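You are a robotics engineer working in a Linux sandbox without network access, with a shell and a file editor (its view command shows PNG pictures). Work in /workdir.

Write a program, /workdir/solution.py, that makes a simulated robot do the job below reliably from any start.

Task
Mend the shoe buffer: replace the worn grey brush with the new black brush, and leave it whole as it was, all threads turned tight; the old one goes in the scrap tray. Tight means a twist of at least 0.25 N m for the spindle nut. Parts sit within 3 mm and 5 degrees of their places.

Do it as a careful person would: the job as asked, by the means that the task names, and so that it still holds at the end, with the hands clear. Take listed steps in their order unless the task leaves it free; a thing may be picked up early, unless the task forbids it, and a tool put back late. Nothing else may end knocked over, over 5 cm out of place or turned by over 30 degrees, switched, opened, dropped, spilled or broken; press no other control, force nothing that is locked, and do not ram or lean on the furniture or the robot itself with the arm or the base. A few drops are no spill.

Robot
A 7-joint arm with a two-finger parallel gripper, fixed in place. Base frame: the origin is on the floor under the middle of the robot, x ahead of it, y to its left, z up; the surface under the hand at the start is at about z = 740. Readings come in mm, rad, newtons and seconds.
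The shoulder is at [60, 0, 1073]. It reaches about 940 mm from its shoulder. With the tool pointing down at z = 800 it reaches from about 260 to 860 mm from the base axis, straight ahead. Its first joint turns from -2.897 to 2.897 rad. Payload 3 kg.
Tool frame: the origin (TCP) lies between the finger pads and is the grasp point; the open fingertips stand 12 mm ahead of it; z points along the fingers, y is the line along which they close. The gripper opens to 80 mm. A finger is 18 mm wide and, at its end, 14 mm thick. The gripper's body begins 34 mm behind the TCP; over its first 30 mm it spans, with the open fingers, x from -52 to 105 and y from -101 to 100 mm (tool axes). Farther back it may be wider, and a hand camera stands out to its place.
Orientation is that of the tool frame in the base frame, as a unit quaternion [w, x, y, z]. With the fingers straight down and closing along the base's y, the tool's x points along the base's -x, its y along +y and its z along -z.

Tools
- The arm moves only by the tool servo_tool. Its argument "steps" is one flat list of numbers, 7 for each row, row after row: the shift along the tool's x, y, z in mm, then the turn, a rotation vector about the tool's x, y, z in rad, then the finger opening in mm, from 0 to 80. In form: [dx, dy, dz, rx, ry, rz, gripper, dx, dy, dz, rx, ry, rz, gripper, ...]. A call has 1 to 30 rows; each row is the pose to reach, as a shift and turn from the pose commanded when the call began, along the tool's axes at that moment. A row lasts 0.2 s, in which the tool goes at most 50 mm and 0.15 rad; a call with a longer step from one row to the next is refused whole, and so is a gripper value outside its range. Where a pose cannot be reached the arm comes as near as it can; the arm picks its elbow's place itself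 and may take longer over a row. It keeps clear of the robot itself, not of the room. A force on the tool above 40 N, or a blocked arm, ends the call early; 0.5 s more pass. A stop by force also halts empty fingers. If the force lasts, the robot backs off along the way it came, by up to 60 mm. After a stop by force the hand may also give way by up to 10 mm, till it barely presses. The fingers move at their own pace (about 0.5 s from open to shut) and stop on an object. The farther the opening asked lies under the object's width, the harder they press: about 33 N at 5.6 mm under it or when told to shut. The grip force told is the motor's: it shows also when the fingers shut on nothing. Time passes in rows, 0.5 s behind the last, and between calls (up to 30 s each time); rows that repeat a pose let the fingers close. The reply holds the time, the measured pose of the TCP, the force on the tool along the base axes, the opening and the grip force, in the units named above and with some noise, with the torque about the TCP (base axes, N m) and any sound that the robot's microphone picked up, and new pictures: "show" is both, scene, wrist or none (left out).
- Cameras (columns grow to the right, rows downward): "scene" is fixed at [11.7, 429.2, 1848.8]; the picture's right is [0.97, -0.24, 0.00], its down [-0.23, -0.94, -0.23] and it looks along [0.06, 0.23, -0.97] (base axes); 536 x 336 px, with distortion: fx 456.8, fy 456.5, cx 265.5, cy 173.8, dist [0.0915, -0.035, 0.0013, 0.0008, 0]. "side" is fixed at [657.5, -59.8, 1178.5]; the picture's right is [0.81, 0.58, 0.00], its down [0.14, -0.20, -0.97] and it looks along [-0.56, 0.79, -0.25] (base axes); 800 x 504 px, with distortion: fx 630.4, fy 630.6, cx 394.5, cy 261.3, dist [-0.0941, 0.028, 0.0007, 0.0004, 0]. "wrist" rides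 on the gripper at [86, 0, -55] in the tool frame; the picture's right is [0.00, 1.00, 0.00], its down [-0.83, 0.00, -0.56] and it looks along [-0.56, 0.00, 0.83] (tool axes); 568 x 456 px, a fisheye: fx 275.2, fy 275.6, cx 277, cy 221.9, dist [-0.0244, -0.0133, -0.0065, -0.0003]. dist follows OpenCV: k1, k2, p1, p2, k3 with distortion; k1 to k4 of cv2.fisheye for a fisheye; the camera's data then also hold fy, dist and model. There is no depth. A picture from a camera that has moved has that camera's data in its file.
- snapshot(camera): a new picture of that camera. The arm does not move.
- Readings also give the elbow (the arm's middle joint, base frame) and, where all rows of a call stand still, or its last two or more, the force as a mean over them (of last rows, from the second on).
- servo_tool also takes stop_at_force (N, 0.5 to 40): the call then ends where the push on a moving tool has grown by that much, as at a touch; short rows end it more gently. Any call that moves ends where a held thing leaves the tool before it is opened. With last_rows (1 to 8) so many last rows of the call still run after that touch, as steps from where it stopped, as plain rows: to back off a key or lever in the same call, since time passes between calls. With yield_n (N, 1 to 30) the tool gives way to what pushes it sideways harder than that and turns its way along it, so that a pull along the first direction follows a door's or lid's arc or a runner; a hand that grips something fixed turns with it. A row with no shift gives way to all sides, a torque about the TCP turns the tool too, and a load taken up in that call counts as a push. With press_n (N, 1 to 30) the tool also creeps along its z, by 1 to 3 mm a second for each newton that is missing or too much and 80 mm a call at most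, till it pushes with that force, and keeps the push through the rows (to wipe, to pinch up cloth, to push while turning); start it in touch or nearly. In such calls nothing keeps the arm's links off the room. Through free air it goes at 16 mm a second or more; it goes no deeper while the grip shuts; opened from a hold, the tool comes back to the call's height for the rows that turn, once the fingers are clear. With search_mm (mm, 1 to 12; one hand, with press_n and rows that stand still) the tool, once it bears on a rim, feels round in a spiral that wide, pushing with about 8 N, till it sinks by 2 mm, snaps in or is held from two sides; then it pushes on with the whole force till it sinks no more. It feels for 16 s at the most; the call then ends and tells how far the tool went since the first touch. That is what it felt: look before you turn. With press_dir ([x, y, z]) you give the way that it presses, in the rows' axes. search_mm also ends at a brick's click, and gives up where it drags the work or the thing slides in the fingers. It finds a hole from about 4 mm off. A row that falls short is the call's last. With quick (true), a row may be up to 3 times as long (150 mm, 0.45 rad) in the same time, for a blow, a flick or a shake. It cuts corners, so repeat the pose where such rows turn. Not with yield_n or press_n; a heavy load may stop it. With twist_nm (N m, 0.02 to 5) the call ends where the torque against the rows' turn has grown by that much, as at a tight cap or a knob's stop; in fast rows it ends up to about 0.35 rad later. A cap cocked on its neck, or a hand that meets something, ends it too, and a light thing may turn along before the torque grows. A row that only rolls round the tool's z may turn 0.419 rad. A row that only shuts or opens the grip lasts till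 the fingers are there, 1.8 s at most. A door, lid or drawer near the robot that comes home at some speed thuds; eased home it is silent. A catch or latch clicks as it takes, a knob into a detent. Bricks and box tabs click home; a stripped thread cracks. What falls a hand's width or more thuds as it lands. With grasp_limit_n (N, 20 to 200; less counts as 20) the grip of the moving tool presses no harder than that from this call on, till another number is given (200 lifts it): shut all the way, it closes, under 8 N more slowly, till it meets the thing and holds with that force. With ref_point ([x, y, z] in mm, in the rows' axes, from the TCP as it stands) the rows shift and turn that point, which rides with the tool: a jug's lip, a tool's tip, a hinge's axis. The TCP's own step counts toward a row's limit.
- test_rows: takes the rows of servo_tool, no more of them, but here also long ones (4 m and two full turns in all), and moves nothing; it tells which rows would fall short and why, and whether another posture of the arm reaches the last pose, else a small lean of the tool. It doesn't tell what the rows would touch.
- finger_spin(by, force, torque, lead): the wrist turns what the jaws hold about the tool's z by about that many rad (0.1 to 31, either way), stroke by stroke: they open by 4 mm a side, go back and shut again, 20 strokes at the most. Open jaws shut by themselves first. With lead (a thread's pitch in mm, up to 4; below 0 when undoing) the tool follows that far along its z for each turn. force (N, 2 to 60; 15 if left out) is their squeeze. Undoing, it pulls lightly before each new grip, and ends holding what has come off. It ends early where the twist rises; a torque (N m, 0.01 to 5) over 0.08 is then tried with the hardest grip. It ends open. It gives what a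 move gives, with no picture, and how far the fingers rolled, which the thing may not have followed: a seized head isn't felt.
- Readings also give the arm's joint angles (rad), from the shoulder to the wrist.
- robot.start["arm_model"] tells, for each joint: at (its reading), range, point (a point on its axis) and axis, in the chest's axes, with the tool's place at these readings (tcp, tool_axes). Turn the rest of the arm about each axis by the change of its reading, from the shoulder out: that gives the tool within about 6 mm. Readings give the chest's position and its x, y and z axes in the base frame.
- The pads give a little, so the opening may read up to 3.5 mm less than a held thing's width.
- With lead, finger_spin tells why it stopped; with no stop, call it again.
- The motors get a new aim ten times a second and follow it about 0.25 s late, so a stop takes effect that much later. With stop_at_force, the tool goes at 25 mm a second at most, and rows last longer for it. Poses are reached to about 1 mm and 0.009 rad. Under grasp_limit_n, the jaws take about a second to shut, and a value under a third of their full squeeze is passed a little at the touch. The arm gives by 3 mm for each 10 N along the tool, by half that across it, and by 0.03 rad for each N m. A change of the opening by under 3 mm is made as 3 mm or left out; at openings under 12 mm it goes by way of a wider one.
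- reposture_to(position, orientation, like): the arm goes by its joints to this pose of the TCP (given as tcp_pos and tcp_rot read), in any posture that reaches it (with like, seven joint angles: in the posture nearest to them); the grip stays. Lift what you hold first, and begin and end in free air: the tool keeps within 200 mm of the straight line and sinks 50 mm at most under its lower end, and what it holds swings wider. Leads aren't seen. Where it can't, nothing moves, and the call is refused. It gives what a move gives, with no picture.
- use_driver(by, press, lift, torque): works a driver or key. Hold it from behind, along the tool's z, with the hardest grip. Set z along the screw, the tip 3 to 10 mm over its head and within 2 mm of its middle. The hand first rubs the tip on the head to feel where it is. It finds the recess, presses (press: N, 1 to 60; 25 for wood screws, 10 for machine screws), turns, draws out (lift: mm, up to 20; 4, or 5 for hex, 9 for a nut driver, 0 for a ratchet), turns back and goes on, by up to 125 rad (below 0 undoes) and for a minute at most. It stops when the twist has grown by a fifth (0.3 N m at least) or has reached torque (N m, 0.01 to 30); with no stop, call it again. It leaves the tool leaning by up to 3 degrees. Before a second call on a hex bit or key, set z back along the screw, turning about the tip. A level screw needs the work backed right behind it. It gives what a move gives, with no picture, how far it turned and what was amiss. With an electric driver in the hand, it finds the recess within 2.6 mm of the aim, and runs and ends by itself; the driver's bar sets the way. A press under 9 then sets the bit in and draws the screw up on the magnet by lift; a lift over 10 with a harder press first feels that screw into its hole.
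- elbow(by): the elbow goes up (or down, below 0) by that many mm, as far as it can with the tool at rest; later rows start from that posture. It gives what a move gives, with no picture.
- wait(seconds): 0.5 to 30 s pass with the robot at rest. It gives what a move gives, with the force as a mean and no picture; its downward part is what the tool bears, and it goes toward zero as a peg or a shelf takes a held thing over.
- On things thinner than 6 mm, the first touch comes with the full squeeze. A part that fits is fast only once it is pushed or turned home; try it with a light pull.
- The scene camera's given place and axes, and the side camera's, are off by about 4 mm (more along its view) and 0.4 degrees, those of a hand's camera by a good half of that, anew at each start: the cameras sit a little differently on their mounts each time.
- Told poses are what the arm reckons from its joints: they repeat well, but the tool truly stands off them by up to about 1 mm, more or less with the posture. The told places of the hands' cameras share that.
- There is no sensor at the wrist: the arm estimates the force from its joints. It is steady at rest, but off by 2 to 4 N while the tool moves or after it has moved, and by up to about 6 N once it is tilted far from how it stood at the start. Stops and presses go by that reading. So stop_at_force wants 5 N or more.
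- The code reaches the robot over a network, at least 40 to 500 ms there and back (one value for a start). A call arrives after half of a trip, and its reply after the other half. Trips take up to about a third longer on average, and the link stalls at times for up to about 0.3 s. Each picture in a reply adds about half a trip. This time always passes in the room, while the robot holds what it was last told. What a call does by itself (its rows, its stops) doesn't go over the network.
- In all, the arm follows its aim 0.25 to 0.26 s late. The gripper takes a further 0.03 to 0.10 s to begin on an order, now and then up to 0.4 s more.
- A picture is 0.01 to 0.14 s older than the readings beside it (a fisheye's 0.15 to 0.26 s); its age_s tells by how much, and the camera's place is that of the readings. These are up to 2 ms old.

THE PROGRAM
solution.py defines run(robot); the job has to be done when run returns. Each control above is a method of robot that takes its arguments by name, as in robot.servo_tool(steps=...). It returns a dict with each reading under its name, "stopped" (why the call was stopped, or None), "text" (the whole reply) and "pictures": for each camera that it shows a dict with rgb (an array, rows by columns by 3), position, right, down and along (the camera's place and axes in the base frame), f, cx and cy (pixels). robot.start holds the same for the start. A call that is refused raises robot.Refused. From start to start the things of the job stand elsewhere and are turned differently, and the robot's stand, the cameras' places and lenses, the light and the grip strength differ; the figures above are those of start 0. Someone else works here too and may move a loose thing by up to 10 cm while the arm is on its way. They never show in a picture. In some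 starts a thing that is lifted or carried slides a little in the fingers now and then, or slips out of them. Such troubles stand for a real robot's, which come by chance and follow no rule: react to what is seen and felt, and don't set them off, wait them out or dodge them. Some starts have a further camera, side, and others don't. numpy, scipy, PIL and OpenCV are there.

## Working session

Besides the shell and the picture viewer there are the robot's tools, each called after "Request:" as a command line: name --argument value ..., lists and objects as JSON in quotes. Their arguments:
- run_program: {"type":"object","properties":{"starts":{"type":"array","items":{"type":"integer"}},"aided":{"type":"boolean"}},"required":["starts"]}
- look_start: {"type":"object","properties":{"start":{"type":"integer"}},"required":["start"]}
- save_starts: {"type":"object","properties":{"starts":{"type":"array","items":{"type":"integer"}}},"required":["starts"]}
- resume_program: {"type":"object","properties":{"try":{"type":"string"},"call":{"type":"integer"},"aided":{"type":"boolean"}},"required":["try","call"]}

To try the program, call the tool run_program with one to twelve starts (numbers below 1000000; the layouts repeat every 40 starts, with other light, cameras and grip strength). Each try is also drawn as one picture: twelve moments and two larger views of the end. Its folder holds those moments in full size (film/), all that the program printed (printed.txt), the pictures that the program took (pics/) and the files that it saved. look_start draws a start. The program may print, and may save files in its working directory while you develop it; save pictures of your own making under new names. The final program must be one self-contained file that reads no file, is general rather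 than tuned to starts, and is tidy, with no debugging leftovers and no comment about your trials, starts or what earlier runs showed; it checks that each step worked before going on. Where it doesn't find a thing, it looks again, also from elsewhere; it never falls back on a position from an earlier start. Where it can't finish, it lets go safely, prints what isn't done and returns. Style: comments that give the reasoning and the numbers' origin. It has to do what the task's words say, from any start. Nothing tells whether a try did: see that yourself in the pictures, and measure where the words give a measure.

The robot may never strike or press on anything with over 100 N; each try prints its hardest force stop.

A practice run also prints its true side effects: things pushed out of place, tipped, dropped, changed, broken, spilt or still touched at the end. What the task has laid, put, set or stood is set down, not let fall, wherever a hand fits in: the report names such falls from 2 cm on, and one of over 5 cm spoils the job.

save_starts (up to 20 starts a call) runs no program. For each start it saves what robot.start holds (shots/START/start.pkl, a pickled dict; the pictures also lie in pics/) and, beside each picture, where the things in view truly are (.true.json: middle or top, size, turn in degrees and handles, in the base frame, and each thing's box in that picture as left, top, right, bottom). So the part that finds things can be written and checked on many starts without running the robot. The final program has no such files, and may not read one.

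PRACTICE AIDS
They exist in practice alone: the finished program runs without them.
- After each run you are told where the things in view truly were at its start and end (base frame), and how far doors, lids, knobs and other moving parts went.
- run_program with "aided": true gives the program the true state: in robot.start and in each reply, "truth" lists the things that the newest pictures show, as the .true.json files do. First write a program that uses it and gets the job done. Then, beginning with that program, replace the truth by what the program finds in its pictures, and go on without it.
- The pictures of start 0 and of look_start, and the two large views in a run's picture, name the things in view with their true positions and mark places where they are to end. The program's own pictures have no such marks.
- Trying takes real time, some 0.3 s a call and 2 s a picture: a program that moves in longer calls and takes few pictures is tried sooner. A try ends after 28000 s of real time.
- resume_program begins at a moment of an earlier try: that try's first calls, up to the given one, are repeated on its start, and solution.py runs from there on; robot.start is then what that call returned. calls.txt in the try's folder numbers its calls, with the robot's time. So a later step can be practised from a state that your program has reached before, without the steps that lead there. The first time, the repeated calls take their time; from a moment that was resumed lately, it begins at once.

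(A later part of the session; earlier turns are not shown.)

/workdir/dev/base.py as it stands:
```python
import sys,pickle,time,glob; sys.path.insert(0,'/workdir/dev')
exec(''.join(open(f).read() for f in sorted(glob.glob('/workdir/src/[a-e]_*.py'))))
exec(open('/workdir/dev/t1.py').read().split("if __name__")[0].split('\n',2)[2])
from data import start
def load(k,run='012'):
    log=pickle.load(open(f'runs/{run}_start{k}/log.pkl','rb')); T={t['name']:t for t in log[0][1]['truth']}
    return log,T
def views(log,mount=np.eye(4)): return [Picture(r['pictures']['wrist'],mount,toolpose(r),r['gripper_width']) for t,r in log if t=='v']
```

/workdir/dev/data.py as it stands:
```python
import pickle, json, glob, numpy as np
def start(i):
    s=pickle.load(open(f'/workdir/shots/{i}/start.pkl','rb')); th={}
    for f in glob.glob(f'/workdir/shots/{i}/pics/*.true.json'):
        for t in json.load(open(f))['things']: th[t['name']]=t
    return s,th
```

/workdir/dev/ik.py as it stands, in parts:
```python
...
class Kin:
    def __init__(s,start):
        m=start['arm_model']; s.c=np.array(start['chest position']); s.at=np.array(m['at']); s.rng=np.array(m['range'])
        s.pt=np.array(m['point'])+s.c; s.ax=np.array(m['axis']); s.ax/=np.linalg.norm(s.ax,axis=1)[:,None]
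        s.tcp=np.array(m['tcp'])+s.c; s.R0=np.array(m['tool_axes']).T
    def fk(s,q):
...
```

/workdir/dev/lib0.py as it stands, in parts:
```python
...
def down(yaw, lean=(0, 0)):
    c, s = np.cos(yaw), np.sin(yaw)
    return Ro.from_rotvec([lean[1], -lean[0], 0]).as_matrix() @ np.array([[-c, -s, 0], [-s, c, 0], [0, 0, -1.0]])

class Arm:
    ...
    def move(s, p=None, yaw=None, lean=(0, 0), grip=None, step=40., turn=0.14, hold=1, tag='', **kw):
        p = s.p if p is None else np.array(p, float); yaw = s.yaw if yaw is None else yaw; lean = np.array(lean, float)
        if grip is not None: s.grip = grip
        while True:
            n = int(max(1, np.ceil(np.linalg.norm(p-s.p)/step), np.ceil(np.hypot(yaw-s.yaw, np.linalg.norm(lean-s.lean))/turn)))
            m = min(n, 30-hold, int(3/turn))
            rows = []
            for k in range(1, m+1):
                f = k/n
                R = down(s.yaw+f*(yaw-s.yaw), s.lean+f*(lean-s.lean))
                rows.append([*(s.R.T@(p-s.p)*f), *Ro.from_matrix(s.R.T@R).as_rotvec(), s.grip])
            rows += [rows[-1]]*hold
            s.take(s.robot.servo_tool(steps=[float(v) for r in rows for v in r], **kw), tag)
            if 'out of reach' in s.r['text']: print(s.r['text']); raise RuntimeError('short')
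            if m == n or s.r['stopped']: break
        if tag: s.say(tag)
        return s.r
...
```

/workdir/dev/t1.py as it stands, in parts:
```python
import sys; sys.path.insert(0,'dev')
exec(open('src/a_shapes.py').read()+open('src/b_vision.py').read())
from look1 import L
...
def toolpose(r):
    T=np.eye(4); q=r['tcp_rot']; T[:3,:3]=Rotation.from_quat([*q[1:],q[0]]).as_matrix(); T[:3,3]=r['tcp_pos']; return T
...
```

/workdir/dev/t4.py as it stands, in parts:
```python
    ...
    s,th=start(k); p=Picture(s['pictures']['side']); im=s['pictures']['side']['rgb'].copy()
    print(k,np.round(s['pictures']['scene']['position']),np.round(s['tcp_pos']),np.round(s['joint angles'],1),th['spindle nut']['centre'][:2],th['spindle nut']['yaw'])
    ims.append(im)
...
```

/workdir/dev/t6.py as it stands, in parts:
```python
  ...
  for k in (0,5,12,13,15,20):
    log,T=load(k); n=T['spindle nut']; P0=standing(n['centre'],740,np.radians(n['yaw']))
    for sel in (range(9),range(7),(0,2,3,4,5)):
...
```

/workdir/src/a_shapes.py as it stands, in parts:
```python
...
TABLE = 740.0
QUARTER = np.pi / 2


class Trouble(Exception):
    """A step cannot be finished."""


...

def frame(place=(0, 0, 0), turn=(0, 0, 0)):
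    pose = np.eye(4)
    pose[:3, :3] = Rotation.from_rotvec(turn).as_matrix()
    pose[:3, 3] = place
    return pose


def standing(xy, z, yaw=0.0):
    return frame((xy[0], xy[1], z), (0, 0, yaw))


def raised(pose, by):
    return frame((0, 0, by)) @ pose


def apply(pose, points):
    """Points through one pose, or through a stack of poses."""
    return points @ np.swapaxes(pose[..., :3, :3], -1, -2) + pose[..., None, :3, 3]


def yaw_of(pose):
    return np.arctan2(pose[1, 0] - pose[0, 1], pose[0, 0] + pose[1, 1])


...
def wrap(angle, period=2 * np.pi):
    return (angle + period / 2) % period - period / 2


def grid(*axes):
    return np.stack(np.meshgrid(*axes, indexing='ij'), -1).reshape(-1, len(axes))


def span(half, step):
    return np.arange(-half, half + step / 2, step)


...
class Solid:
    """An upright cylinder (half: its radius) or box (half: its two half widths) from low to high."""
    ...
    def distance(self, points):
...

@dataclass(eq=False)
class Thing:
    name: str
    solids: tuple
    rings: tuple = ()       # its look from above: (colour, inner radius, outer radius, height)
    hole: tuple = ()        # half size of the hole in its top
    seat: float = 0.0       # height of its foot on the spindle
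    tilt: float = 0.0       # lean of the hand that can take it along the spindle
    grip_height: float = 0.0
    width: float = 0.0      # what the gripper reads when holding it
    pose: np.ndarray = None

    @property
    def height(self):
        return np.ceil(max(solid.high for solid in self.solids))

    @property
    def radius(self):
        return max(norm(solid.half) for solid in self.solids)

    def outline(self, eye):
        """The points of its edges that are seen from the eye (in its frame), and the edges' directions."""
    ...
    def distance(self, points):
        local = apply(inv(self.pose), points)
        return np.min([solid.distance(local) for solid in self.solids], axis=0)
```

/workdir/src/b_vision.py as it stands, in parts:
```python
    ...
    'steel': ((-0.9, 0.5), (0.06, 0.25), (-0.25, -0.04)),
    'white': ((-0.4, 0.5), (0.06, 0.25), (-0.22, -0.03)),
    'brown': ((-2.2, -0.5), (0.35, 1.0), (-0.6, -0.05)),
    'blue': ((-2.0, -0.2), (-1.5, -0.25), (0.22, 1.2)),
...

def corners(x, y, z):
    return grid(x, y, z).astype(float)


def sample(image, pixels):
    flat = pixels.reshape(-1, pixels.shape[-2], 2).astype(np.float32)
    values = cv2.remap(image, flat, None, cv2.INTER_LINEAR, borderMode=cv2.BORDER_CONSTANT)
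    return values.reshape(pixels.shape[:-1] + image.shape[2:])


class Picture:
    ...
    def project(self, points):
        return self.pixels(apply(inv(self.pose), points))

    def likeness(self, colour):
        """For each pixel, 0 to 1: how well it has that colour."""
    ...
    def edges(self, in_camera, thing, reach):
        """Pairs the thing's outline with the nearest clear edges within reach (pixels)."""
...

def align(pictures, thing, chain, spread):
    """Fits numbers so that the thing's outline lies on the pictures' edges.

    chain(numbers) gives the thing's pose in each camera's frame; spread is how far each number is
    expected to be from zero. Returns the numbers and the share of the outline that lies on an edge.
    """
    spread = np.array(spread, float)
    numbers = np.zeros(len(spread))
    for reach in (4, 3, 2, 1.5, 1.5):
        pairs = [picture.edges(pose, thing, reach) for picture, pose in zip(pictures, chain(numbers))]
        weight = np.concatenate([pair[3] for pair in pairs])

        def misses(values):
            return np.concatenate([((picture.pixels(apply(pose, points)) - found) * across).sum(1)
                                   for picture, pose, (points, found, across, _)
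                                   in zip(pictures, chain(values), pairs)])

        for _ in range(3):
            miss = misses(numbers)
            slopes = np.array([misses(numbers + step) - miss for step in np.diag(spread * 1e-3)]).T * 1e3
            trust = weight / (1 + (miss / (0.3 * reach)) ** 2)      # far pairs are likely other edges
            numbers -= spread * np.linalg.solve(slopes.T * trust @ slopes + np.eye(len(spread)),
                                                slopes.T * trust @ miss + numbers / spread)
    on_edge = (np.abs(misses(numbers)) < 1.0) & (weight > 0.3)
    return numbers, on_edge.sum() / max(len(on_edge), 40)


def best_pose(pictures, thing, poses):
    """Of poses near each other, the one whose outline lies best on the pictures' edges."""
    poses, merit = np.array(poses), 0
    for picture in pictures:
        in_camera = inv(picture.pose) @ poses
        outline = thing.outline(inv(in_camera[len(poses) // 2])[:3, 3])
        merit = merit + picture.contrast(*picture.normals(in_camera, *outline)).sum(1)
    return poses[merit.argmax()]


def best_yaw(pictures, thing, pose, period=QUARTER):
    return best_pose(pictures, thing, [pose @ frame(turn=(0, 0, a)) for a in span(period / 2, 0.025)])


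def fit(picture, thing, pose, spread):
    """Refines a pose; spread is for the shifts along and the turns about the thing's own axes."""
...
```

View /workdir/view/m.png

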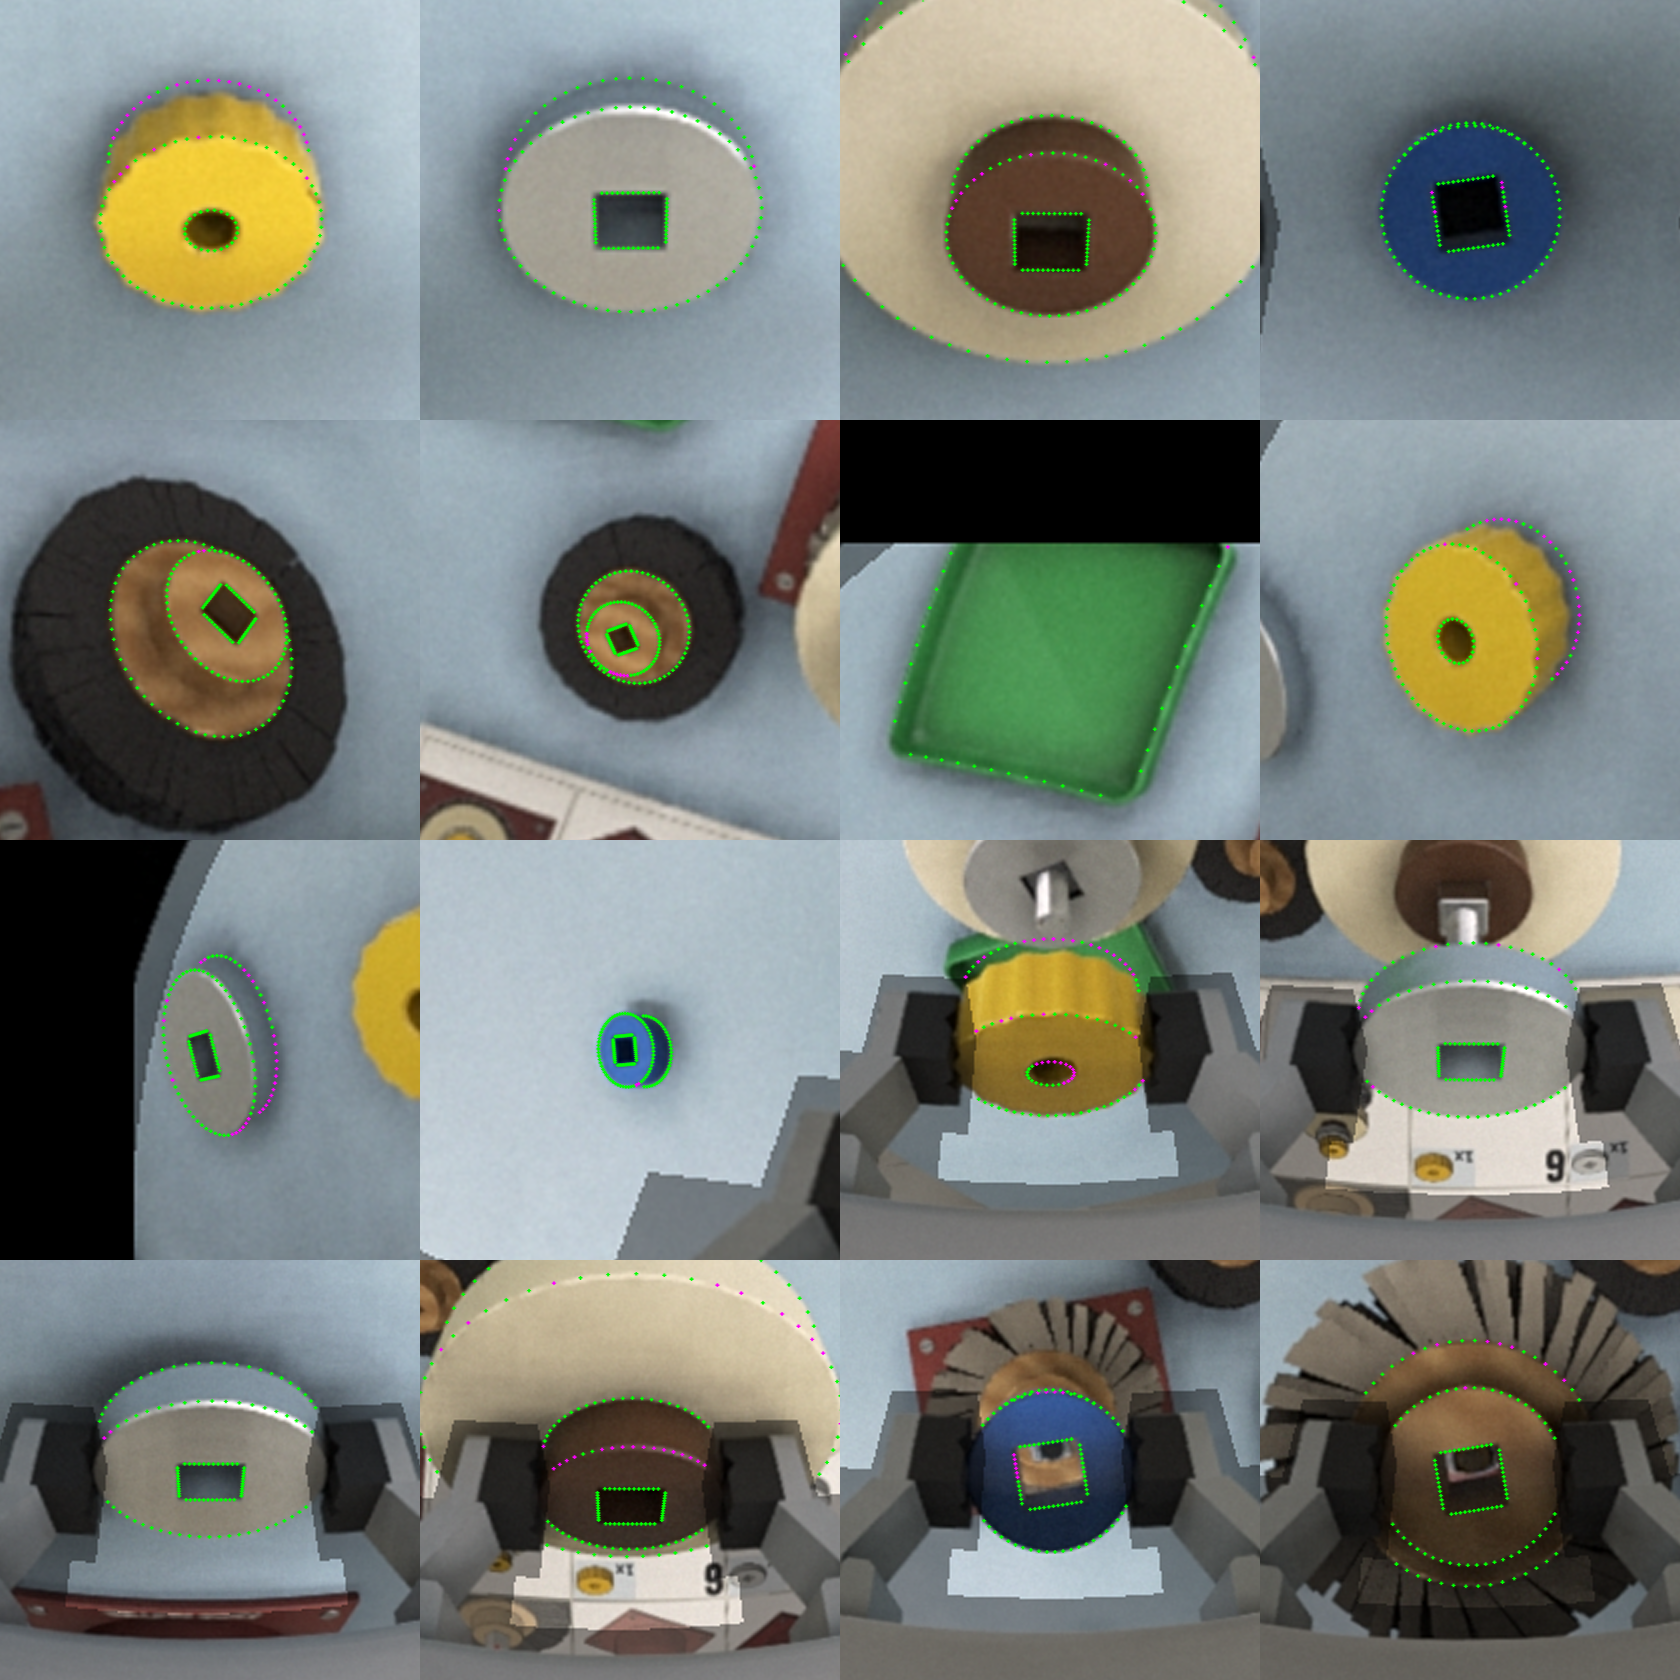

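```bash
cd /workdir; python - <<'EOF'
s=open('src/a_shapes.py').read()
a=s.index("@dataclass(eq=False)\nclass Thing"); b=s.index("    @property\n    def height")
s=s[:a]+'''@dataclass(eq=False)
class Thing:
    name: str
    solids: tuple
    rings: tuple = ()       # its look from above: (colour, inner radius, outer radius, height)
    hole: tuple = ()        # half size of the opening in its top
    seat: float = 0.0       # height of its foot over the table when it is on the spindle
    ledge: float = 0.0      # height over its foot from which up the fingers may take it
    tilt: float = 0.0       # lean of a hand that can take it along the spindle
    width: float = 0.0      # what the gripper reads when holding it
    pose: np.ndarray = None
    place: str = 'table'    # or 'spindle', 'tray', 'hand', 'lost'

    @property
    def xy(self):
        return self.pose[:2, 3]

'''+s[b:]
s=s.replace('''def raised(pose, by):
    return frame((0, 0, by)) @ pose
''','''def at_height(pose, z):
    return frame((0, 0, z - pose[2, 3])) @ pose
''')
s=s.replace('''def frame(place=(0, 0, 0), turn=(0, 0, 0)):
    pose = np.eye(4)
    pose[:3, :3] = Rotation.from_rotvec(turn).as_matrix()
    pose[:3, 3] = place
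    return pose
''','''def frame(place=(0, 0, 0), turn=(0, 0, 0)):
    """A pose from a place and a rotation vector, or a stack of poses from stacks of them."""
    place, turn = np.broadcast_arrays(np.array(place, float), np.array(turn, float))
    pose = np.tile(np.eye(4), place.shape[:-1] + (1, 1))
    pose[..., :3, :3] = Rotation.from_rotvec(turn.copy()).as_matrix()
    pose[..., :3, 3] = place
    return pose


def turn_of(pose):
    return Rotation.from_matrix(pose[..., :3, :3]).as_rotvec()
''')
s=s.replace('''    return np.stack(np.meshgrid(*axes, indexing='ij'), -1).reshape(-1, len(axes))''','''    return np.stack(np.meshgrid(*axes, indexing='ij'), -1).reshape(-1, len(axes)).astype(float)''')
s=s.replace('''class Trouble(Exception):
    """A step cannot be finished."""
''','''class Setback(Exception):
    """A step went wrong, but may be tried again."""


class Stuck(Exception):
    """The job cannot be finished."""
''')
s=s.replace("QUARTER = np.pi / 2\n","QUARTER = np.pi / 2\nUP = np.array([0.0, 0.0, 1.0])\n")
open('src/a_shapes.py','w').write(s)
s=open('src/b_vision.py').read()
s=s.replace('''def corners(x, y, z):
    return grid(x, y, z).astype(float)


''','').replace('corners(','grid(').replace("                        grid((-13","                        grid((-13")
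s=s.replace("    'white': ((-0.4, 0.5), (0.06, 0.25), (-0.22, -0.03)),\n","")
s=s.replace("[pose @ frame(turn=(0, 0, a)) for a in span(period / 2, 0.025)]","pose @ frame(turn=np.outer(span(period / 2, 0.025), UP))")
s=s.replace("    poses, merit = np.array(poses), 0\n","    merit = 0\n")
s=s.replace("def align(pictures, thing, chain, spread):","def align(pictures, thing, chain, spread, reaches=(4, 3, 2, 1.5, 1.5)):").replace("for reach in (4, 3, 2, 1.5, 1.5):","for reach in reaches:")
open('src/b_vision.py','w').write(s)
EOF
cat > src/c_things.py <<'EOF'
# ---------------------------------------------------------------- the things
# Sizes were measured in wrist pictures. A rim's size is that of the edge that shows, which lies
# a few tenths inside the part's rounded rim.

SQUARE_HOLE = (6.2, 6.2)    # on a square spindle of 12 mm: room for about 2 degrees either way
SQUARE_TOP = 153.0          # over the table: where the square ends and the threaded stud begins
STUD_TOP = 172.0
TRAY_FLOOR = 4.0
PITCH = 1.25                # the stud is M8
TILT = np.pi / 4

BASE = (Solid((69.6, 54.7), 0, 5, 't'), Solid((47,), 5, 50), Solid((11,), 50, STUD_TOP))
WHOLE_BUFFER = Thing(
    'buffer',
    BASE[:2] + (Solid((50,), 62, 86), Solid((43.9,), 116.2, 133.4, 'tb'), Solid((18,), 134, 146),
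                Solid((22.7,), 146, 156), Solid((18.3,), 156, 173.7, 't')),
    (('yellow', 6, 16, 170), ('cream', 29, 41, 132), ('red', 48, 62, 5)), hole=(4.35,))


def make_brush(name, colour):
    """The bristles are ragged, so only the wooden hub and its flange serve as edges."""
    return Thing(name, (Solid((50,), 0, 22), Solid((27.9,), 22, 23.8, 't'), Solid((17.8,), 24, 37.7, 't')),
                 (('orange', 10, 25, 29), (colour, 34, 45, 22)), SQUARE_HOLE,
                 seat=62, ledge=24, tilt=TILT, width=35.2)


def make_stack():
    """The parts above the brush, from the top down.

    An upright hand meets the stud with its body before it reaches the spacer or the brush, so these
    two need a leaning hand.
    """
    return (Thing('spindle nut', (Solid((18.3,), 4.2, 17.7, 'tb'),), (('yellow', 6, 16, 11),), (4.35,),
                  seat=156, ledge=0.5, width=36.4),
            Thing('clamp plate', (Solid((22.9,), 0.3, 9.5, 'tb'),), (('steel', 10, 20, 10),), SQUARE_HOLE,
                  seat=146, width=44.7),
            Thing('polishing disc', (Solid((43.9,), 0.2, 17.4, 'tb'), Solid((17.8,), 18, 29.5, 'tb')),
                  (('brown', 0, 16, 26), ('cream', 27, 41, 16)), SQUARE_HOLE, seat=116, ledge=18, width=34.7),
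            Thing('spindle spacer', (Solid((15.8,), 0.2, 15.6, 'tb'),), (('blue', 8, 15, 11),), SQUARE_HOLE,
                  seat=100, tilt=TILT, width=30.9))


def make_tray():
    return Thing('scrap tray', (Solid((67.3, 64.8), 0, 24, 't'),), (('green', 52, 63, 12),), (64.5, 62))


# ---------------------------------------------------------------- finding them

def sightings(picture, thing, centre, half, floor=TABLE, ground='table'):
    """The three places within half of centre that best have the thing's colours: (score 0 to 1, xy).

    ground is the colour that must lie around it; that tells the parts from their pictures on the leaflet.
    """
    step = 3.0
    rings = thing.rings + (((ground, thing.radius + 8, thing.radius + 18, 0),) if ground else ())
    kernel = span(step * np.ceil(max(ring[2] for ring in rings) / step), step)
    radius = np.hypot(kernel[:, None], kernel)
    offsets = span(half + kernel[-1], step)
    cells = centre + grid(offsets, offsets).reshape(len(offsets), -1, 2)
    score = 1.0
    for colour, inner, outer, height in rings:
        ring = ((radius >= inner) & (radius <= outer)).astype(np.float32)
        pixels = picture.project(np.dstack([cells, np.full(cells.shape[:2], floor + height)]))
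        alike, seen = (cv2.filter2D(sample(layer, pixels), -1, ring / ring.sum())
                       for layer in (picture.likeness(colour), picture.usable))
        score = score * np.maximum(alike, 0) / np.maximum(seen, 0.6)
    score = score ** (1 / len(rings)) * (np.abs(cells - centre).max(-1) <= half)
    found = []
    for _ in range(3):
        peak = np.unravel_index(score.argmax(), score.shape)
        found.append((score[peak], cells[peak]))
        score[norm(cells - cells[peak], axis=-1) < 40] = 0
    return found


def shifted(pose, half, step):
    return frame(grid(span(half, step), span(half, step), [0])) @ pose


def locate(picture, thing, centre, half, floor=TABLE, ground='table'):
    """The pose of a thing that stands on the floor given, within half of centre, or None."""
    for score, xy in sightings(picture, thing, centre, half, floor, ground):
        if score < 0.45:
            break
        # Colours place it to about 10 mm; the outline does the rest.
        pose = standing(xy, floor)
        for reach, step in ((0, 1), (12, 1.5), (3, 0.75)):
            pose = best_yaw([picture], thing, best_pose([picture], thing, shifted(pose, reach, step)), np.pi)
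        pose, share = fit(picture, thing, pose, (2, 2, 0.5, 0.003, 0.003, 0.1))
        if share > 0.5:
            return pose
    return None


def locate_on_spindle(picture, thing, spindle):
    """The pose of a part that is on the spindle, in its seat or caught higher up, or None."""
    heights = np.arange(thing.seat - 2, STUD_TOP + 2, 0.75)
    pose = best_pose([picture], thing, np.concatenate(
        [shifted(frame((0, 0, z)) @ spindle, 1, 1) for z in heights]))
    pose, share = fit(picture, thing, best_yaw([picture], thing, pose), (0.3, 0.3, 2, 0.003, 0.003, 0.1))
    colour = sightings(picture, thing, pose[:2, 3], 3, pose[2, 3], None)[0][0]
    return pose if share > 0.4 and colour > 0.35 else None


def locate_held(picture, thing, expected):
    """The pose of the part in the fingers, or None.

    The pads keep it between them, so it can only have slid along them, swung about the line between
    them, or rolled about its own axis.
    """
    tool = picture.tool
    fits = []
    for shift, swing in ((2, 0.0), (12, 0.45)):
        slides = grid(span(shift, 1), [0], span(shift, 1), [0], span(swing, 0.075), [0])
        pose = best_pose([picture], thing, tool @ frame(slides[:, :3], slides[:, 3:]) @ inv(tool) @ expected)
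        fits.append(fit(picture, thing, best_yaw([picture], thing, pose), (2, 2, 1, 0.03, 0.03, 0.1)))
    # The wide search has more ways to match by chance, so it must be clearly better.
    pose, share = fits[1] if fits[1][1] > fits[0][1] + 0.08 else fits[0]
    return pose if share > 0.5 else None


def locate_leaflet(pictures, buffer):
    """The leaflet that stands behind the buffer, as a box whose top is its face (414 x 302 mm, 60 degrees steep)."""
    face = frame(turn=(np.radians(60), 0, 0)) @ frame((0, 151, 0))
    # Its lower part is not table; the bands before its foot and beside its lower edges are.
    across, up = np.linspace(-197, 197, 12), np.linspace(-141, -40, 4)
    inside = np.r_[grid(across, (-141, -100), [0]), grid((-197, 197), up, [0])]
    outside = np.r_[grid(across, (-161, -175), [0]), grid((-217, 217), up, [0])]
    pose = buffer @ frame((0, 180, 0))
    for x, y, yaw in ((span(400, 20), span(120, 10), span(0.6, 0.075)),
                      (span(20, 4), span(12, 3), span(0.075, 0.015))):
        steps = grid(x, y, [0], [0], [0], yaw)
        poses = pose @ frame(steps[:, :3], steps[:, 3:])
        merit = 0
        for picture in pictures:
            table = picture.likeness('table')
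            one, other = (picture.project(apply(poses @ face, points)) for points in (inside, outside))
            merit = merit + (sample(picture.usable - table, one) * sample(table, other)).mean(1)
        pose = poses[merit.argmax()]
    # 8 mm more all round allow for the error of this fit.
    return Thing('leaflet', (Solid((215, 159), -150, 8),), pose=pose @ face)


def calibrate(pictures, buffer):
    """Fits the buffer's pose and the wrist camera's true mount to pictures taken round the buffer.

    The told mount is off by up to 5 mm, and the holes leave a tenth of that. As the hand turns over the
    spindle, an error of the mount goes round with it and one of the buffer's place does not.
    """
    mount = np.eye(4)
    for reaches in ((10, 8, 6, 5), (5, 4, 3, 3), (3, 2, 1.5, 1.5)):
        def chain(numbers):
            back = inv(mount @ frame(numbers[4:7], numbers[7:]))
            return [back @ inv(picture.pose) @ buffer @ frame(numbers[:3], numbers[3] * UP)
                    for picture in pictures]

        found, share = align(pictures, WHOLE_BUFFER, chain, (5, 5, 1, 0.03, 3, 3, 3, 0.006, 0.006, 0.006), reaches)
        buffer, mount = buffer @ frame(found[:3], found[3] * UP), mount @ frame(found[4:7], found[7:])
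    return buffer, mount, share


EOF
cat > src/d_arm.py <<'EOF'
# ---------------------------------------------------------------- planning the arm's way

SHOULDER = np.array([60.0, 0.0])
MAST = Thing('camera mast', (Solid((35,), 0, 1100),), pose=standing((-167, 163), TABLE))    # on the robot's stand
TRAVEL = TABLE + 205        # grasp point of an empty hand: its fingertips pass 15 mm over the nut
CARRY = TABLE + STUD_TOP + 20   # foot of a carried part


def bearing(xy):
    """The direction from the shoulder to a place."""
    return np.arctan2(xy[1] - SHOULDER[1], xy[0] - SHOULDER[0])


def heading(azimuth):
    return np.array([np.cos(azimuth), np.sin(azimuth)])


def hand_pose(xy, z, azimuth, tilt=0.0):
    """The hand with its camera toward azimuth and its fingers leaning that way by tilt."""
    return standing(xy, z, azimuth) @ frame(turn=(0, -tilt, 0)) @ frame(turn=(np.pi, 0, 0))


def azimuth_of(hand):
    return np.arctan2(hand[..., 0, 1], -hand[..., 1, 1])


def grip_pose(part, azimuth, tilt):
    """The hand about the part, with the pads' lowest corner 1.5 mm over its ledge and beside its axis."""
    drop = 12 * np.cos(tilt) + 9 * np.sin(tilt)     # the pads reach 12 mm ahead and 9 mm to each side
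    short = 2.5 * tilt / TILT
    return hand_pose(part.xy - short * heading(azimuth), part.pose[2, 3] + part.ledge + 1.5 + drop, azimuth, tilt)


def blend(start, end, share, long_way=False):
    """The hand part of the way from start to end: it turns about the vertical and leans evenly."""
    turn = wrap(azimuth_of(end) - azimuth_of(start))
    if long_way:
        turn = turn - np.copysign(2 * np.pi, turn)
    turn = turn[..., None] * UP
    lean = turn_of(frame(turn=-turn) @ end @ inv(start))
    pose = frame(turn=share * turn) @ frame(turn=share * lean) @ start
    pose[..., :3, 3] = (1 - share) * start[..., :3, 3] + share * end[..., :3, 3]
    return pose


def steps_between(start, end, shift, turn):
    """Poses from start to end that are no farther apart than shift and turn."""
    count = np.maximum(norm(end[..., :3, 3] - start[..., :3, 3], axis=-1) / shift,
                       norm(turn_of(inv(start) @ end), axis=-1) / turn * 1.1)
    count = max(1, int(np.ceil(count.max())))
    return [blend(start, end, (k + 1) / count) for k in range(count)]


def hand_balls(opening):
    """Balls (x, y, z, radius in the tool frame) that cover fingers, body, motor box, camera and wrist."""
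    half = opening / 2
    return np.r_[grid((-6, 6), (-half - 7, half + 7), (9, -8), [5]),
                 grid([0], (-half - 14, half + 14), [-22], [13]),
                 grid((-11, 11), span(91, 26), (-44, -85), [11]),
                 grid([-42], (-15, 15), (-54, -66), [11]),
                 [[90, 0, -65, 24], [55, 0, -80, 12], [0, -55, -120, 33]],
                 grid([0], [0], (-130, -170, -207), [52])]


class Arm:
    """Foresees the postures in which the arm follows a path. The robot takes the least joint motion."""

    def __init__(self, start):
        model, chest = start['arm_model'], np.array(start['chest position'])
        self.rest = np.array(model['at'])
        self.low, self.high = np.array(model['range'], float).T
        self.low[3] = 0.5       # the elbow's offset makes the arm longest here; straighter it gains nothing
        self.points = model['point'] + chest
        self.axes = model['axis'] / norm(model['axis'], axis=1, keepdims=True)
        self.tool = frame(model['tcp'] + chest)
        self.tool[:3, :3] = np.transpose(model['tool_axes'])

    def links(self, joints):
        """For a stack of postures: the tool's pose, and a point on and the direction of each joint's axis."""
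        pose = np.tile(np.eye(4), (len(joints), 1, 1))
        points, axes = [], []
        for point, axis, turn in zip(self.points, self.axes, (joints - self.rest).T):
            points.append(apply(pose, point[None])[:, 0])
            axes.append(pose[:, :3, :3] @ axis)
            pose = pose @ frame(point, np.outer(turn, axis)) @ frame(-point)
        return pose @ self.tool, np.stack(points, 1), np.stack(axes, 1)

    def reach(self, joints, goal):
        """Postures near those given that put the tool at the goals, and whether they do."""
        for _ in range(4):
            tool, points, axes = self.links(joints)
            # 300 mm count as 1 rad.
            miss = np.c_[(goal - tool)[:, :3, 3] / 300, turn_of(goal @ inv(tool))]
            effect = np.dstack([np.cross(axes, tool[:, None, :3, 3] - points) / 300, axes])
            step = effect @ np.linalg.solve(effect.swapaxes(1, 2) @ effect + 1e-3 * np.eye(6), miss[..., None])
            joints = np.clip(joints + np.clip(step[..., 0], -0.4, 0.4), self.low, self.high)
        return joints, norm(miss, axis=1) < 0.01

    def balls(self, joints):
        """Middles and radii of balls that cover the forearm from the elbow to the wrist."""
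        _, points, axes = self.links(joints)
        elbow, wrist = points[:, 3], points[:, 5]
        middles = [elbow + share * (wrist - elbow) for share in (0, 0.25, 0.5, 0.75, 1)]
        middles += [wrist + side * 80 * axes[:, 5] for side in (-1, 1)]
        return np.stack(middles, 1), np.array([90, 90, 80, 80, 60, 50, 50])

    def costs(self, joints, routes, hand, obstacles, spindle_xy):
        """What each route (a list of tool poses, all as long) costs; infinite where it cannot be gone.

        hand: its balls. Right over the spindle the grips are clear of the buffer by their design, by
        less than the balls can show.
        """
        routes = np.array(routes)
        alive = np.arange(len(routes))
        joints = np.tile(joints, (len(routes), 1))
        motion, slack, room = np.zeros(len(routes)), np.ones(len(routes)), np.full(len(routes), 30.0)
        for leg in range(routes.shape[1] - 1):
            for tool in steps_between(routes[:, leg], routes[:, leg + 1], 60, 0.3):
                tool, before = tool[alive], joints[alive]
                after, reached = self.reach(before, tool)
                joints[alive] = after
                motion[alive] += norm(after - before, axis=1)
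                # Near zero the sixth joint lines up the fifth and the seventh, which then spin.
                free = np.c_[after - self.low, self.high - after, 0.15 + np.abs(after[:, 5])].min(1)
                slack[alive] = np.minimum(slack[alive], free)
                middles, radii = self.balls(after)
                gap = (middles[..., 2] - radii).min(1) - TABLE
                middles = np.concatenate([middles, apply(tool, hand[:, :3])], 1)
                radii = np.r_[radii, hand[:, 3]]
                off_spindle = norm(tool[:, :2, 3] - spindle_xy, axis=1) > 8
                for thing in obstacles:
                    near = (thing.distance(middles) - radii).min(1)
                    gap = np.minimum(gap, np.where(off_spindle | (thing.place != 'spindle'), near, np.inf))
                room[alive] = np.minimum(room[alive], gap)
                alive = alive[reached & (free > 0.05) & (gap > 4)]
                if not len(alive):
                    return np.full(len(routes), np.inf)
        cost = np.full(len(routes), np.inf)
        cost[alive] = (0.1 * motion + 6 * np.maximum(0.5 - slack, 0) + 3 * (1 - room / 30) ** 2)[alive]
        return cost


# ---------------------------------------------------------------- moving the hand

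class Hand:
    """The robot's controls, in poses of the base frame."""

    def __init__(self, robot):
        self.robot = robot
        self.mount = np.eye(4)      # the wrist camera's true pose in its told frame
        self.opening = robot.start['gripper_width']
        self.held = None            # the part in the fingers
        self.note(robot.start)

    def note(self, reply):
        """Takes over a reply's readings and returns why the call was stopped."""
        w, x, y, z = reply['tcp_rot']
        self.pose = frame(reply['tcp_pos'], Rotation.from_quat([x, y, z, w]).as_rotvec())
        self.joints = np.array(reply['joint angles'])
        self.width = reply['gripper_width']
        self.reply = reply
        if self.held and self.width < self.held.width - 6:
            part, self.held = self.held, None
            part.place = 'lost'
            raise Setback(f'the {part.name} has left the fingers')
        return reply['stopped']

    def rows(self, poses):
        steps = inv(self.pose) @ np.array(poses)
        return np.c_[steps[:, :3, 3], turn_of(steps), np.full(len(steps), self.opening)].ravel().tolist()

    def follow(self, poses, **options):
        """Runs through poses that are a row apart. Returns why it was stopped, or None."""
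        while poses:
            # The rows of a call give their turn from its start, which must stay under half a turn.
            turned = norm(turn_of(inv(self.pose) @ np.array(poses[:29])), axis=1) > 2.8
            count = turned.argmax() if turned.any() else len(turned)
            rows, poses = self.rows(poses[:count] + [poses[count - 1]]), poses[count:]
            stopped = self.note(self.robot.servo_tool(steps=rows, **options))
            if 'out of reach' in self.reply['text']:
                raise Setback('the arm fell short of a pose')
            if stopped:
                return stopped
        return None

    def travel(self, *poses, step=35):
        """Goes through free air by way of these poses."""
        rows, last = [], self.pose
        for pose in poses:
            if np.abs(pose - last).max() > 1e-3:
                rows += steps_between(last, pose, step, 0.13)
            last = pose
        stopped = self.follow(rows)
        if stopped:
            raise Setback(stopped)

    def settle(self, pose):
        """A move ends up to 1 mm off its aim, by chance; it is corrected till it is within half of that."""
        for _ in range(4):
            self.travel(pose, step=15)
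            if norm((self.pose - pose)[:2, 3]) < 0.5 and norm(turn_of(inv(pose) @ self.pose)) < 0.008:
                break

    def feel(self, pose, step, force):
        """Goes to the pose by step a row, unless it meets that force first. Returns whether it did."""
        return bool(self.follow(steps_between(self.pose, pose, step, 0.03), stop_at_force=force))

    def stand(self, rows=1, **options):
        return self.note(self.robot.servo_tool(steps=self.rows([self.pose] * rows), **options))

    def press_down(self, force, **options):
        self.stand(3, press_n=force, press_dir=(-self.pose[2, :3]).tolist(), **options)

    def open(self, width):
        self.held, self.opening = None, min(width, 80)
        self.stand(3)

    def shut(self):
        self.opening = 0.0
        self.stand(4)

    def spin(self, **arguments):
        stopped = self.note(self.robot.finger_spin(**arguments))
        self.opening = self.width
        return stopped or ''

    def look(self):
        """A wrist picture, taken after a row at rest since the picture is a quarter second old."""
        self.stand(show='wrist')
        return Picture(self.reply['pictures']['wrist'], self.mount, self.pose, self.width)

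    def look_from_above(self):
        return Picture(self.robot.snapshot(camera='scene')['pictures']['scene'])

    def reposture(self, pose, like):
        x, y, z, w = Rotation.from_matrix(pose[:3, :3]).as_quat().tolist()
        self.note(self.robot.reposture_to(position=pose[:3, 3].tolist(), orientation=[w, x, y, z], like=like))


EOF
cat > dev/t8.py <<'EOF'
exec(open('dev/base.py').read())
rng=np.random.default_rng(0)
for k in (0,5,12,13,15,20):
    log,T=load(k); arm=Arm(log[0][1]); rs=[r for t,r in log if t in ('start','v','home')]
    for a,b in zip(rs,rs[1:]):
        q=np.array([a['joint angles']])
        for t in steps_between(toolpose(a),toolpose(b),60,.3): q,ok=arm.reach(q,t[None])
        if k in (0,12): print(k,ok,q[0]-b['joint angles'],arm.links(q)[1][0,3]-b['elbow'])
    n=T['spindle nut']; P0=standing(n['centre'],740,np.radians(n['yaw'])); res=[]
    for trial in range(5):
        m=frame(rng.normal(0,3,3),rng.normal(0,.004,3)); ps=views(log,m); ps=[ps[i] for i in (0,2,3,4,5,8)]
        P=best_yaw(ps[:1],WHOLE_BUFFER,best_pose(ps[:1],WHOLE_BUFFER,shifted(standing(sightings(ps[0],WHOLE_BUFFER,np.array(n['centre'][:2])+20,100,ground=None)[0][1],740,rng.uniform(0,3)),12,1.5)),np.pi)
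        t0=time.time(); pose,mount,share=calibrate(ps,P)
        print(k,m[:3,3],'share %.2f'%share,pose[:3,3]-P0[:3,3],'%.2f'%wrap(np.degrees(yaw_of(pose))-n['yaw'],180),(m@mount)[:3,3],'%.1fs'%(time.time()-t0))
print(arm.points,arm.links(np.array([arm.rest]))[1][0]-arm.points)
EOF
python dev/t8.py
```

```text
0 [ True] [ 0.  0. -0. -0. -0. -0. -0.] [-0.09 -0.48 -0.21]
0 [ True] [ 0.01 -0.   -0.01  0.    0.01 -0.   -0.  ] [-1.15  0.37  0.12]
0 [ True] [ 0.  0. -0. -0.  0.  0. -0.] [-0.77  0.67 -0.44]
0 [ True] [ 0.   -0.   -0.01  0.    0.01 -0.   -0.  ] [-0.74  0.35  0.09]
0 [ True] [-0.02  0.01  0.02 -0.   -0.02  0.01  0.01] [ 2.79  0.15 -0.88]
0 [ True] [-0.  0.  0.  0. -0.  0. -0.] [-0.36 -0.06 -0.26]
0 [ True] [-0.  0.  0. -0.  0.  0. -0.] [ 0.01 -0.14 -0.76]
0 [ True] [ 0.06 -0.02 -0.07  0.    0.03 -0.03 -0.  ] [-8.01 -0.06  1.98]
0 [ True] [-0. -0. -0.  0.  0. -0. -0.] [ 0.13 -0.72 -0.12]
0 [ True] [-0.01 -0.01  0.01  0.    0.02 -0.01 -0.02] [-3.19 -0.15 -1.25]
0 [ 0.38 -0.4   1.92] share 0.81 [ 1.35  0.32 -0.33] -0.25 [-0.58  1.12 -2.41] 0.5s
0 [ 2.84 -2.11 -3.8 ] share 0.82 [ 1.35  0.32 -0.32] -0.20 [-0.68  1.11 -2.43] 0.5s
0 [-3.74 -2.2  -1.63] share 0.82 [ 1.34  0.32 -0.31] -0.25 [-0.59  1.12 -2.41] 0.5s
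0 [ 4.1  -2.    1.05] share 0.35 [-2.63 -2.76 -5.07] 0.75 [ 1.77 -4.    0.05] 0.5s
0 [-1.37  0.66 -3.03] share 0.71 [ 1.31  0.33 -0.31] 63.05 [-0.4   1.14 -2.46] 0.5s
5 [ 1.07 -1.96 -0.39] share 0.40 [-4.47 -0.62 -7.31] 0.66 [ 1.3  -5.37 -1.04] 0.4s
5 [4.04 2.34 0.79] share 0.42 [-2.78  5.59 -2.8 ] 0.36 [ 6.06  0.99 -2.06] 0.4s
5 [ 3.95  1.07 -3.62] share 0.41 [-3.53  2.45 -4.66] 0.83 [ 2.74 -1.53 -1.79] 0.4s
5 [ 1.29  2.09 -3.55] share 0.83 [-0.39 -0.63  0.52] -0.08 [-0.51  2.14 -5.69] 0.4s
5 [-1.49  0.99 -0.78] share 0.83 [-0.39 -0.63  0.52] -0.08 [-0.51  2.12 -5.69] 0.4s
12 [ True] [ 0.02  0.   -0.02 -0.    0.01  0.   -0.01] [-1.55  1.89 -0.83]
12 [ True] [ 0.02  0.01 -0.03 -0.    0.02  0.   -0.01] [-1.03  2.75 -1.04]
12 [ True] [-0.02 -0.    0.03 -0.   -0.02 -0.    0.01] [ 1.98 -3.41 -0.03]
12 [ True] [ 0.02  0.   -0.03 -0.    0.02  0.   -0.01] [-1.84  2.47 -0.98]
12 [ True] [-0.01  0.    0.01 -0.   -0.01  0.    0.01] [ 0.68 -1.18 -0.09]
12 [ True] [-0.  0.  0. -0. -0.  0.  0.] [ 0.77 -0.26  0.09]
12 [ True] [ 0.  0. -0. -0.  0.  0. -0.] [-0.41  0.9   0.22]
12 [ True] [ 0.14  0.01 -0.15  0.01  0.06 -0.04 -0.03] [-7.67 11.53 -0.48]
12 [ True] [ 0.    0.   -0.01 -0.    0.   -0.    0.  ] [-0.48  0.91 -0.27]
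12 [ True] [ 0.02  0.   -0.02 -0.   -0.01  0.01  0.01] [ 2.4  -1.86 -0.54]
12 [0.16 2.05 3.01] share 0.72 [-0.75  0.01 -0.63] 69.57 [3.36 1.86 2.01] 0.4s
12 [2.81 0.15 6.01] share 0.82 [-0.73  0.03 -0.61] 0.04 [3.18 1.5  2.07] 0.4s
12 [-3.83  1.89  1.74] share 0.34 [ 1.88 -7.34 -2.4 ] 66.18 [-1.52 -0.39  2.73] 0.4s
12 [ 4.72 -1.3  -2.21] share 0.81 [-0.73  0.03 -0.6 ] 0.03 [3.18 1.5  2.07] 0.4s
12 [-4.02 -4.2   1.51] share 0.38 [ -3.12 -10.67  -3.6 ] 0.67 [-5.19 -6.24  0.26] 0.4s
13 [-3.84 -2.14  1.86] share 0.72 [-0.92  1.73 -0.84] -71.12 [-0.56 -1.66  2.08] 0.5s
13 [-0.23  0.61  2.08] share 0.84 [-0.91  1.71 -0.88] -0.12 [-0.69 -1.64  2.11] 0.5s
13 [3.49 2.36 2.53] share 0.83 [-0.91  1.72 -0.86] -0.16 [-0.64 -1.63  2.1 ] 0.5s
13 [-4.27  0.78 -1.71] share 0.83 [-0.9   1.72 -0.86] -0.14 [-0.65 -1.65  2.09] 0.5s
13 [ 3.97 -0.04  3.13] share 0.39 [-1.09  5.37 -5.81] 1.48 [ 0.73 -4.06  6.71] 0.5s
15 [1.02 1.27 1.11] share 0.83 [-0.89  0.58 -1.23] 0.13 [ 2.45 -1.39 -2.75] 0.5s
15 [-0.33 -2.41  3.24] share 0.83 [-0.88  0.58 -1.24] 0.13 [ 2.43 -1.4  -2.74] 0.5s
15 [-0.03 -4.46  0.9 ] share 0.41 [-5.57  0.51 -2.68] 1.43 [-1.73 -5.33 -3.71] 0.5s
15 [-0.89 -1.59 -0.71] share 0.83 [-0.88  0.57 -1.24] 0.13 [ 2.45 -1.39 -2.74] 0.5s
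15 [4.94 2.75 3.2 ] share 0.83 [-0.88  0.58 -1.25] 0.10 [ 2.51 -1.38 -2.74] 0.5s
20 [-0.46 -4.42  3.09] share 0.83 [0.74 1.1  0.02] 0.04 [ 1.29 -0.92  4.23] 0.5s
20 [ 1.84 -0.6  -1.31] share 0.83 [0.74 1.1  0.  ] 0.03 [ 1.32 -0.93  4.23] 0.5s
20 [-1.42 -5.83 -3.92] share 0.35 [-8.51 -4.03  1.96] 67.73 [-0.73 -8.34 -3.2 ] 0.5s
20 [-3.85 -1.76 -1.42] share 0.38 [-2.61 -4.76 -0.84] -0.52 [-2.61 -5.38  2.25] 0.5s
20 [ 2.19  2.42 -1.43] share 0.83 [ 0.74  1.09 -0.  ] 0.04 [ 1.29 -0.92  4.23] 0.5s
[[  60.     0.1 1073.1]
 [  60.     0.1 1073.1]
 [ -66.6   21.1 1361.9]
 [   7.4    6.5 1395.4]
 [ 385.   -64.9 1314. ]
 [ 385.   -64.9 1314. ]
 [ 471.4  -81.  1207. ]] [[0. 0. 0.]
 [0. 0. 0.]
 [0. 0. 0.]
 [0. 0. 0.]
 [0. 0. 0.]
 [0. 0. 0.]
 [0. 0. 0.]]
```

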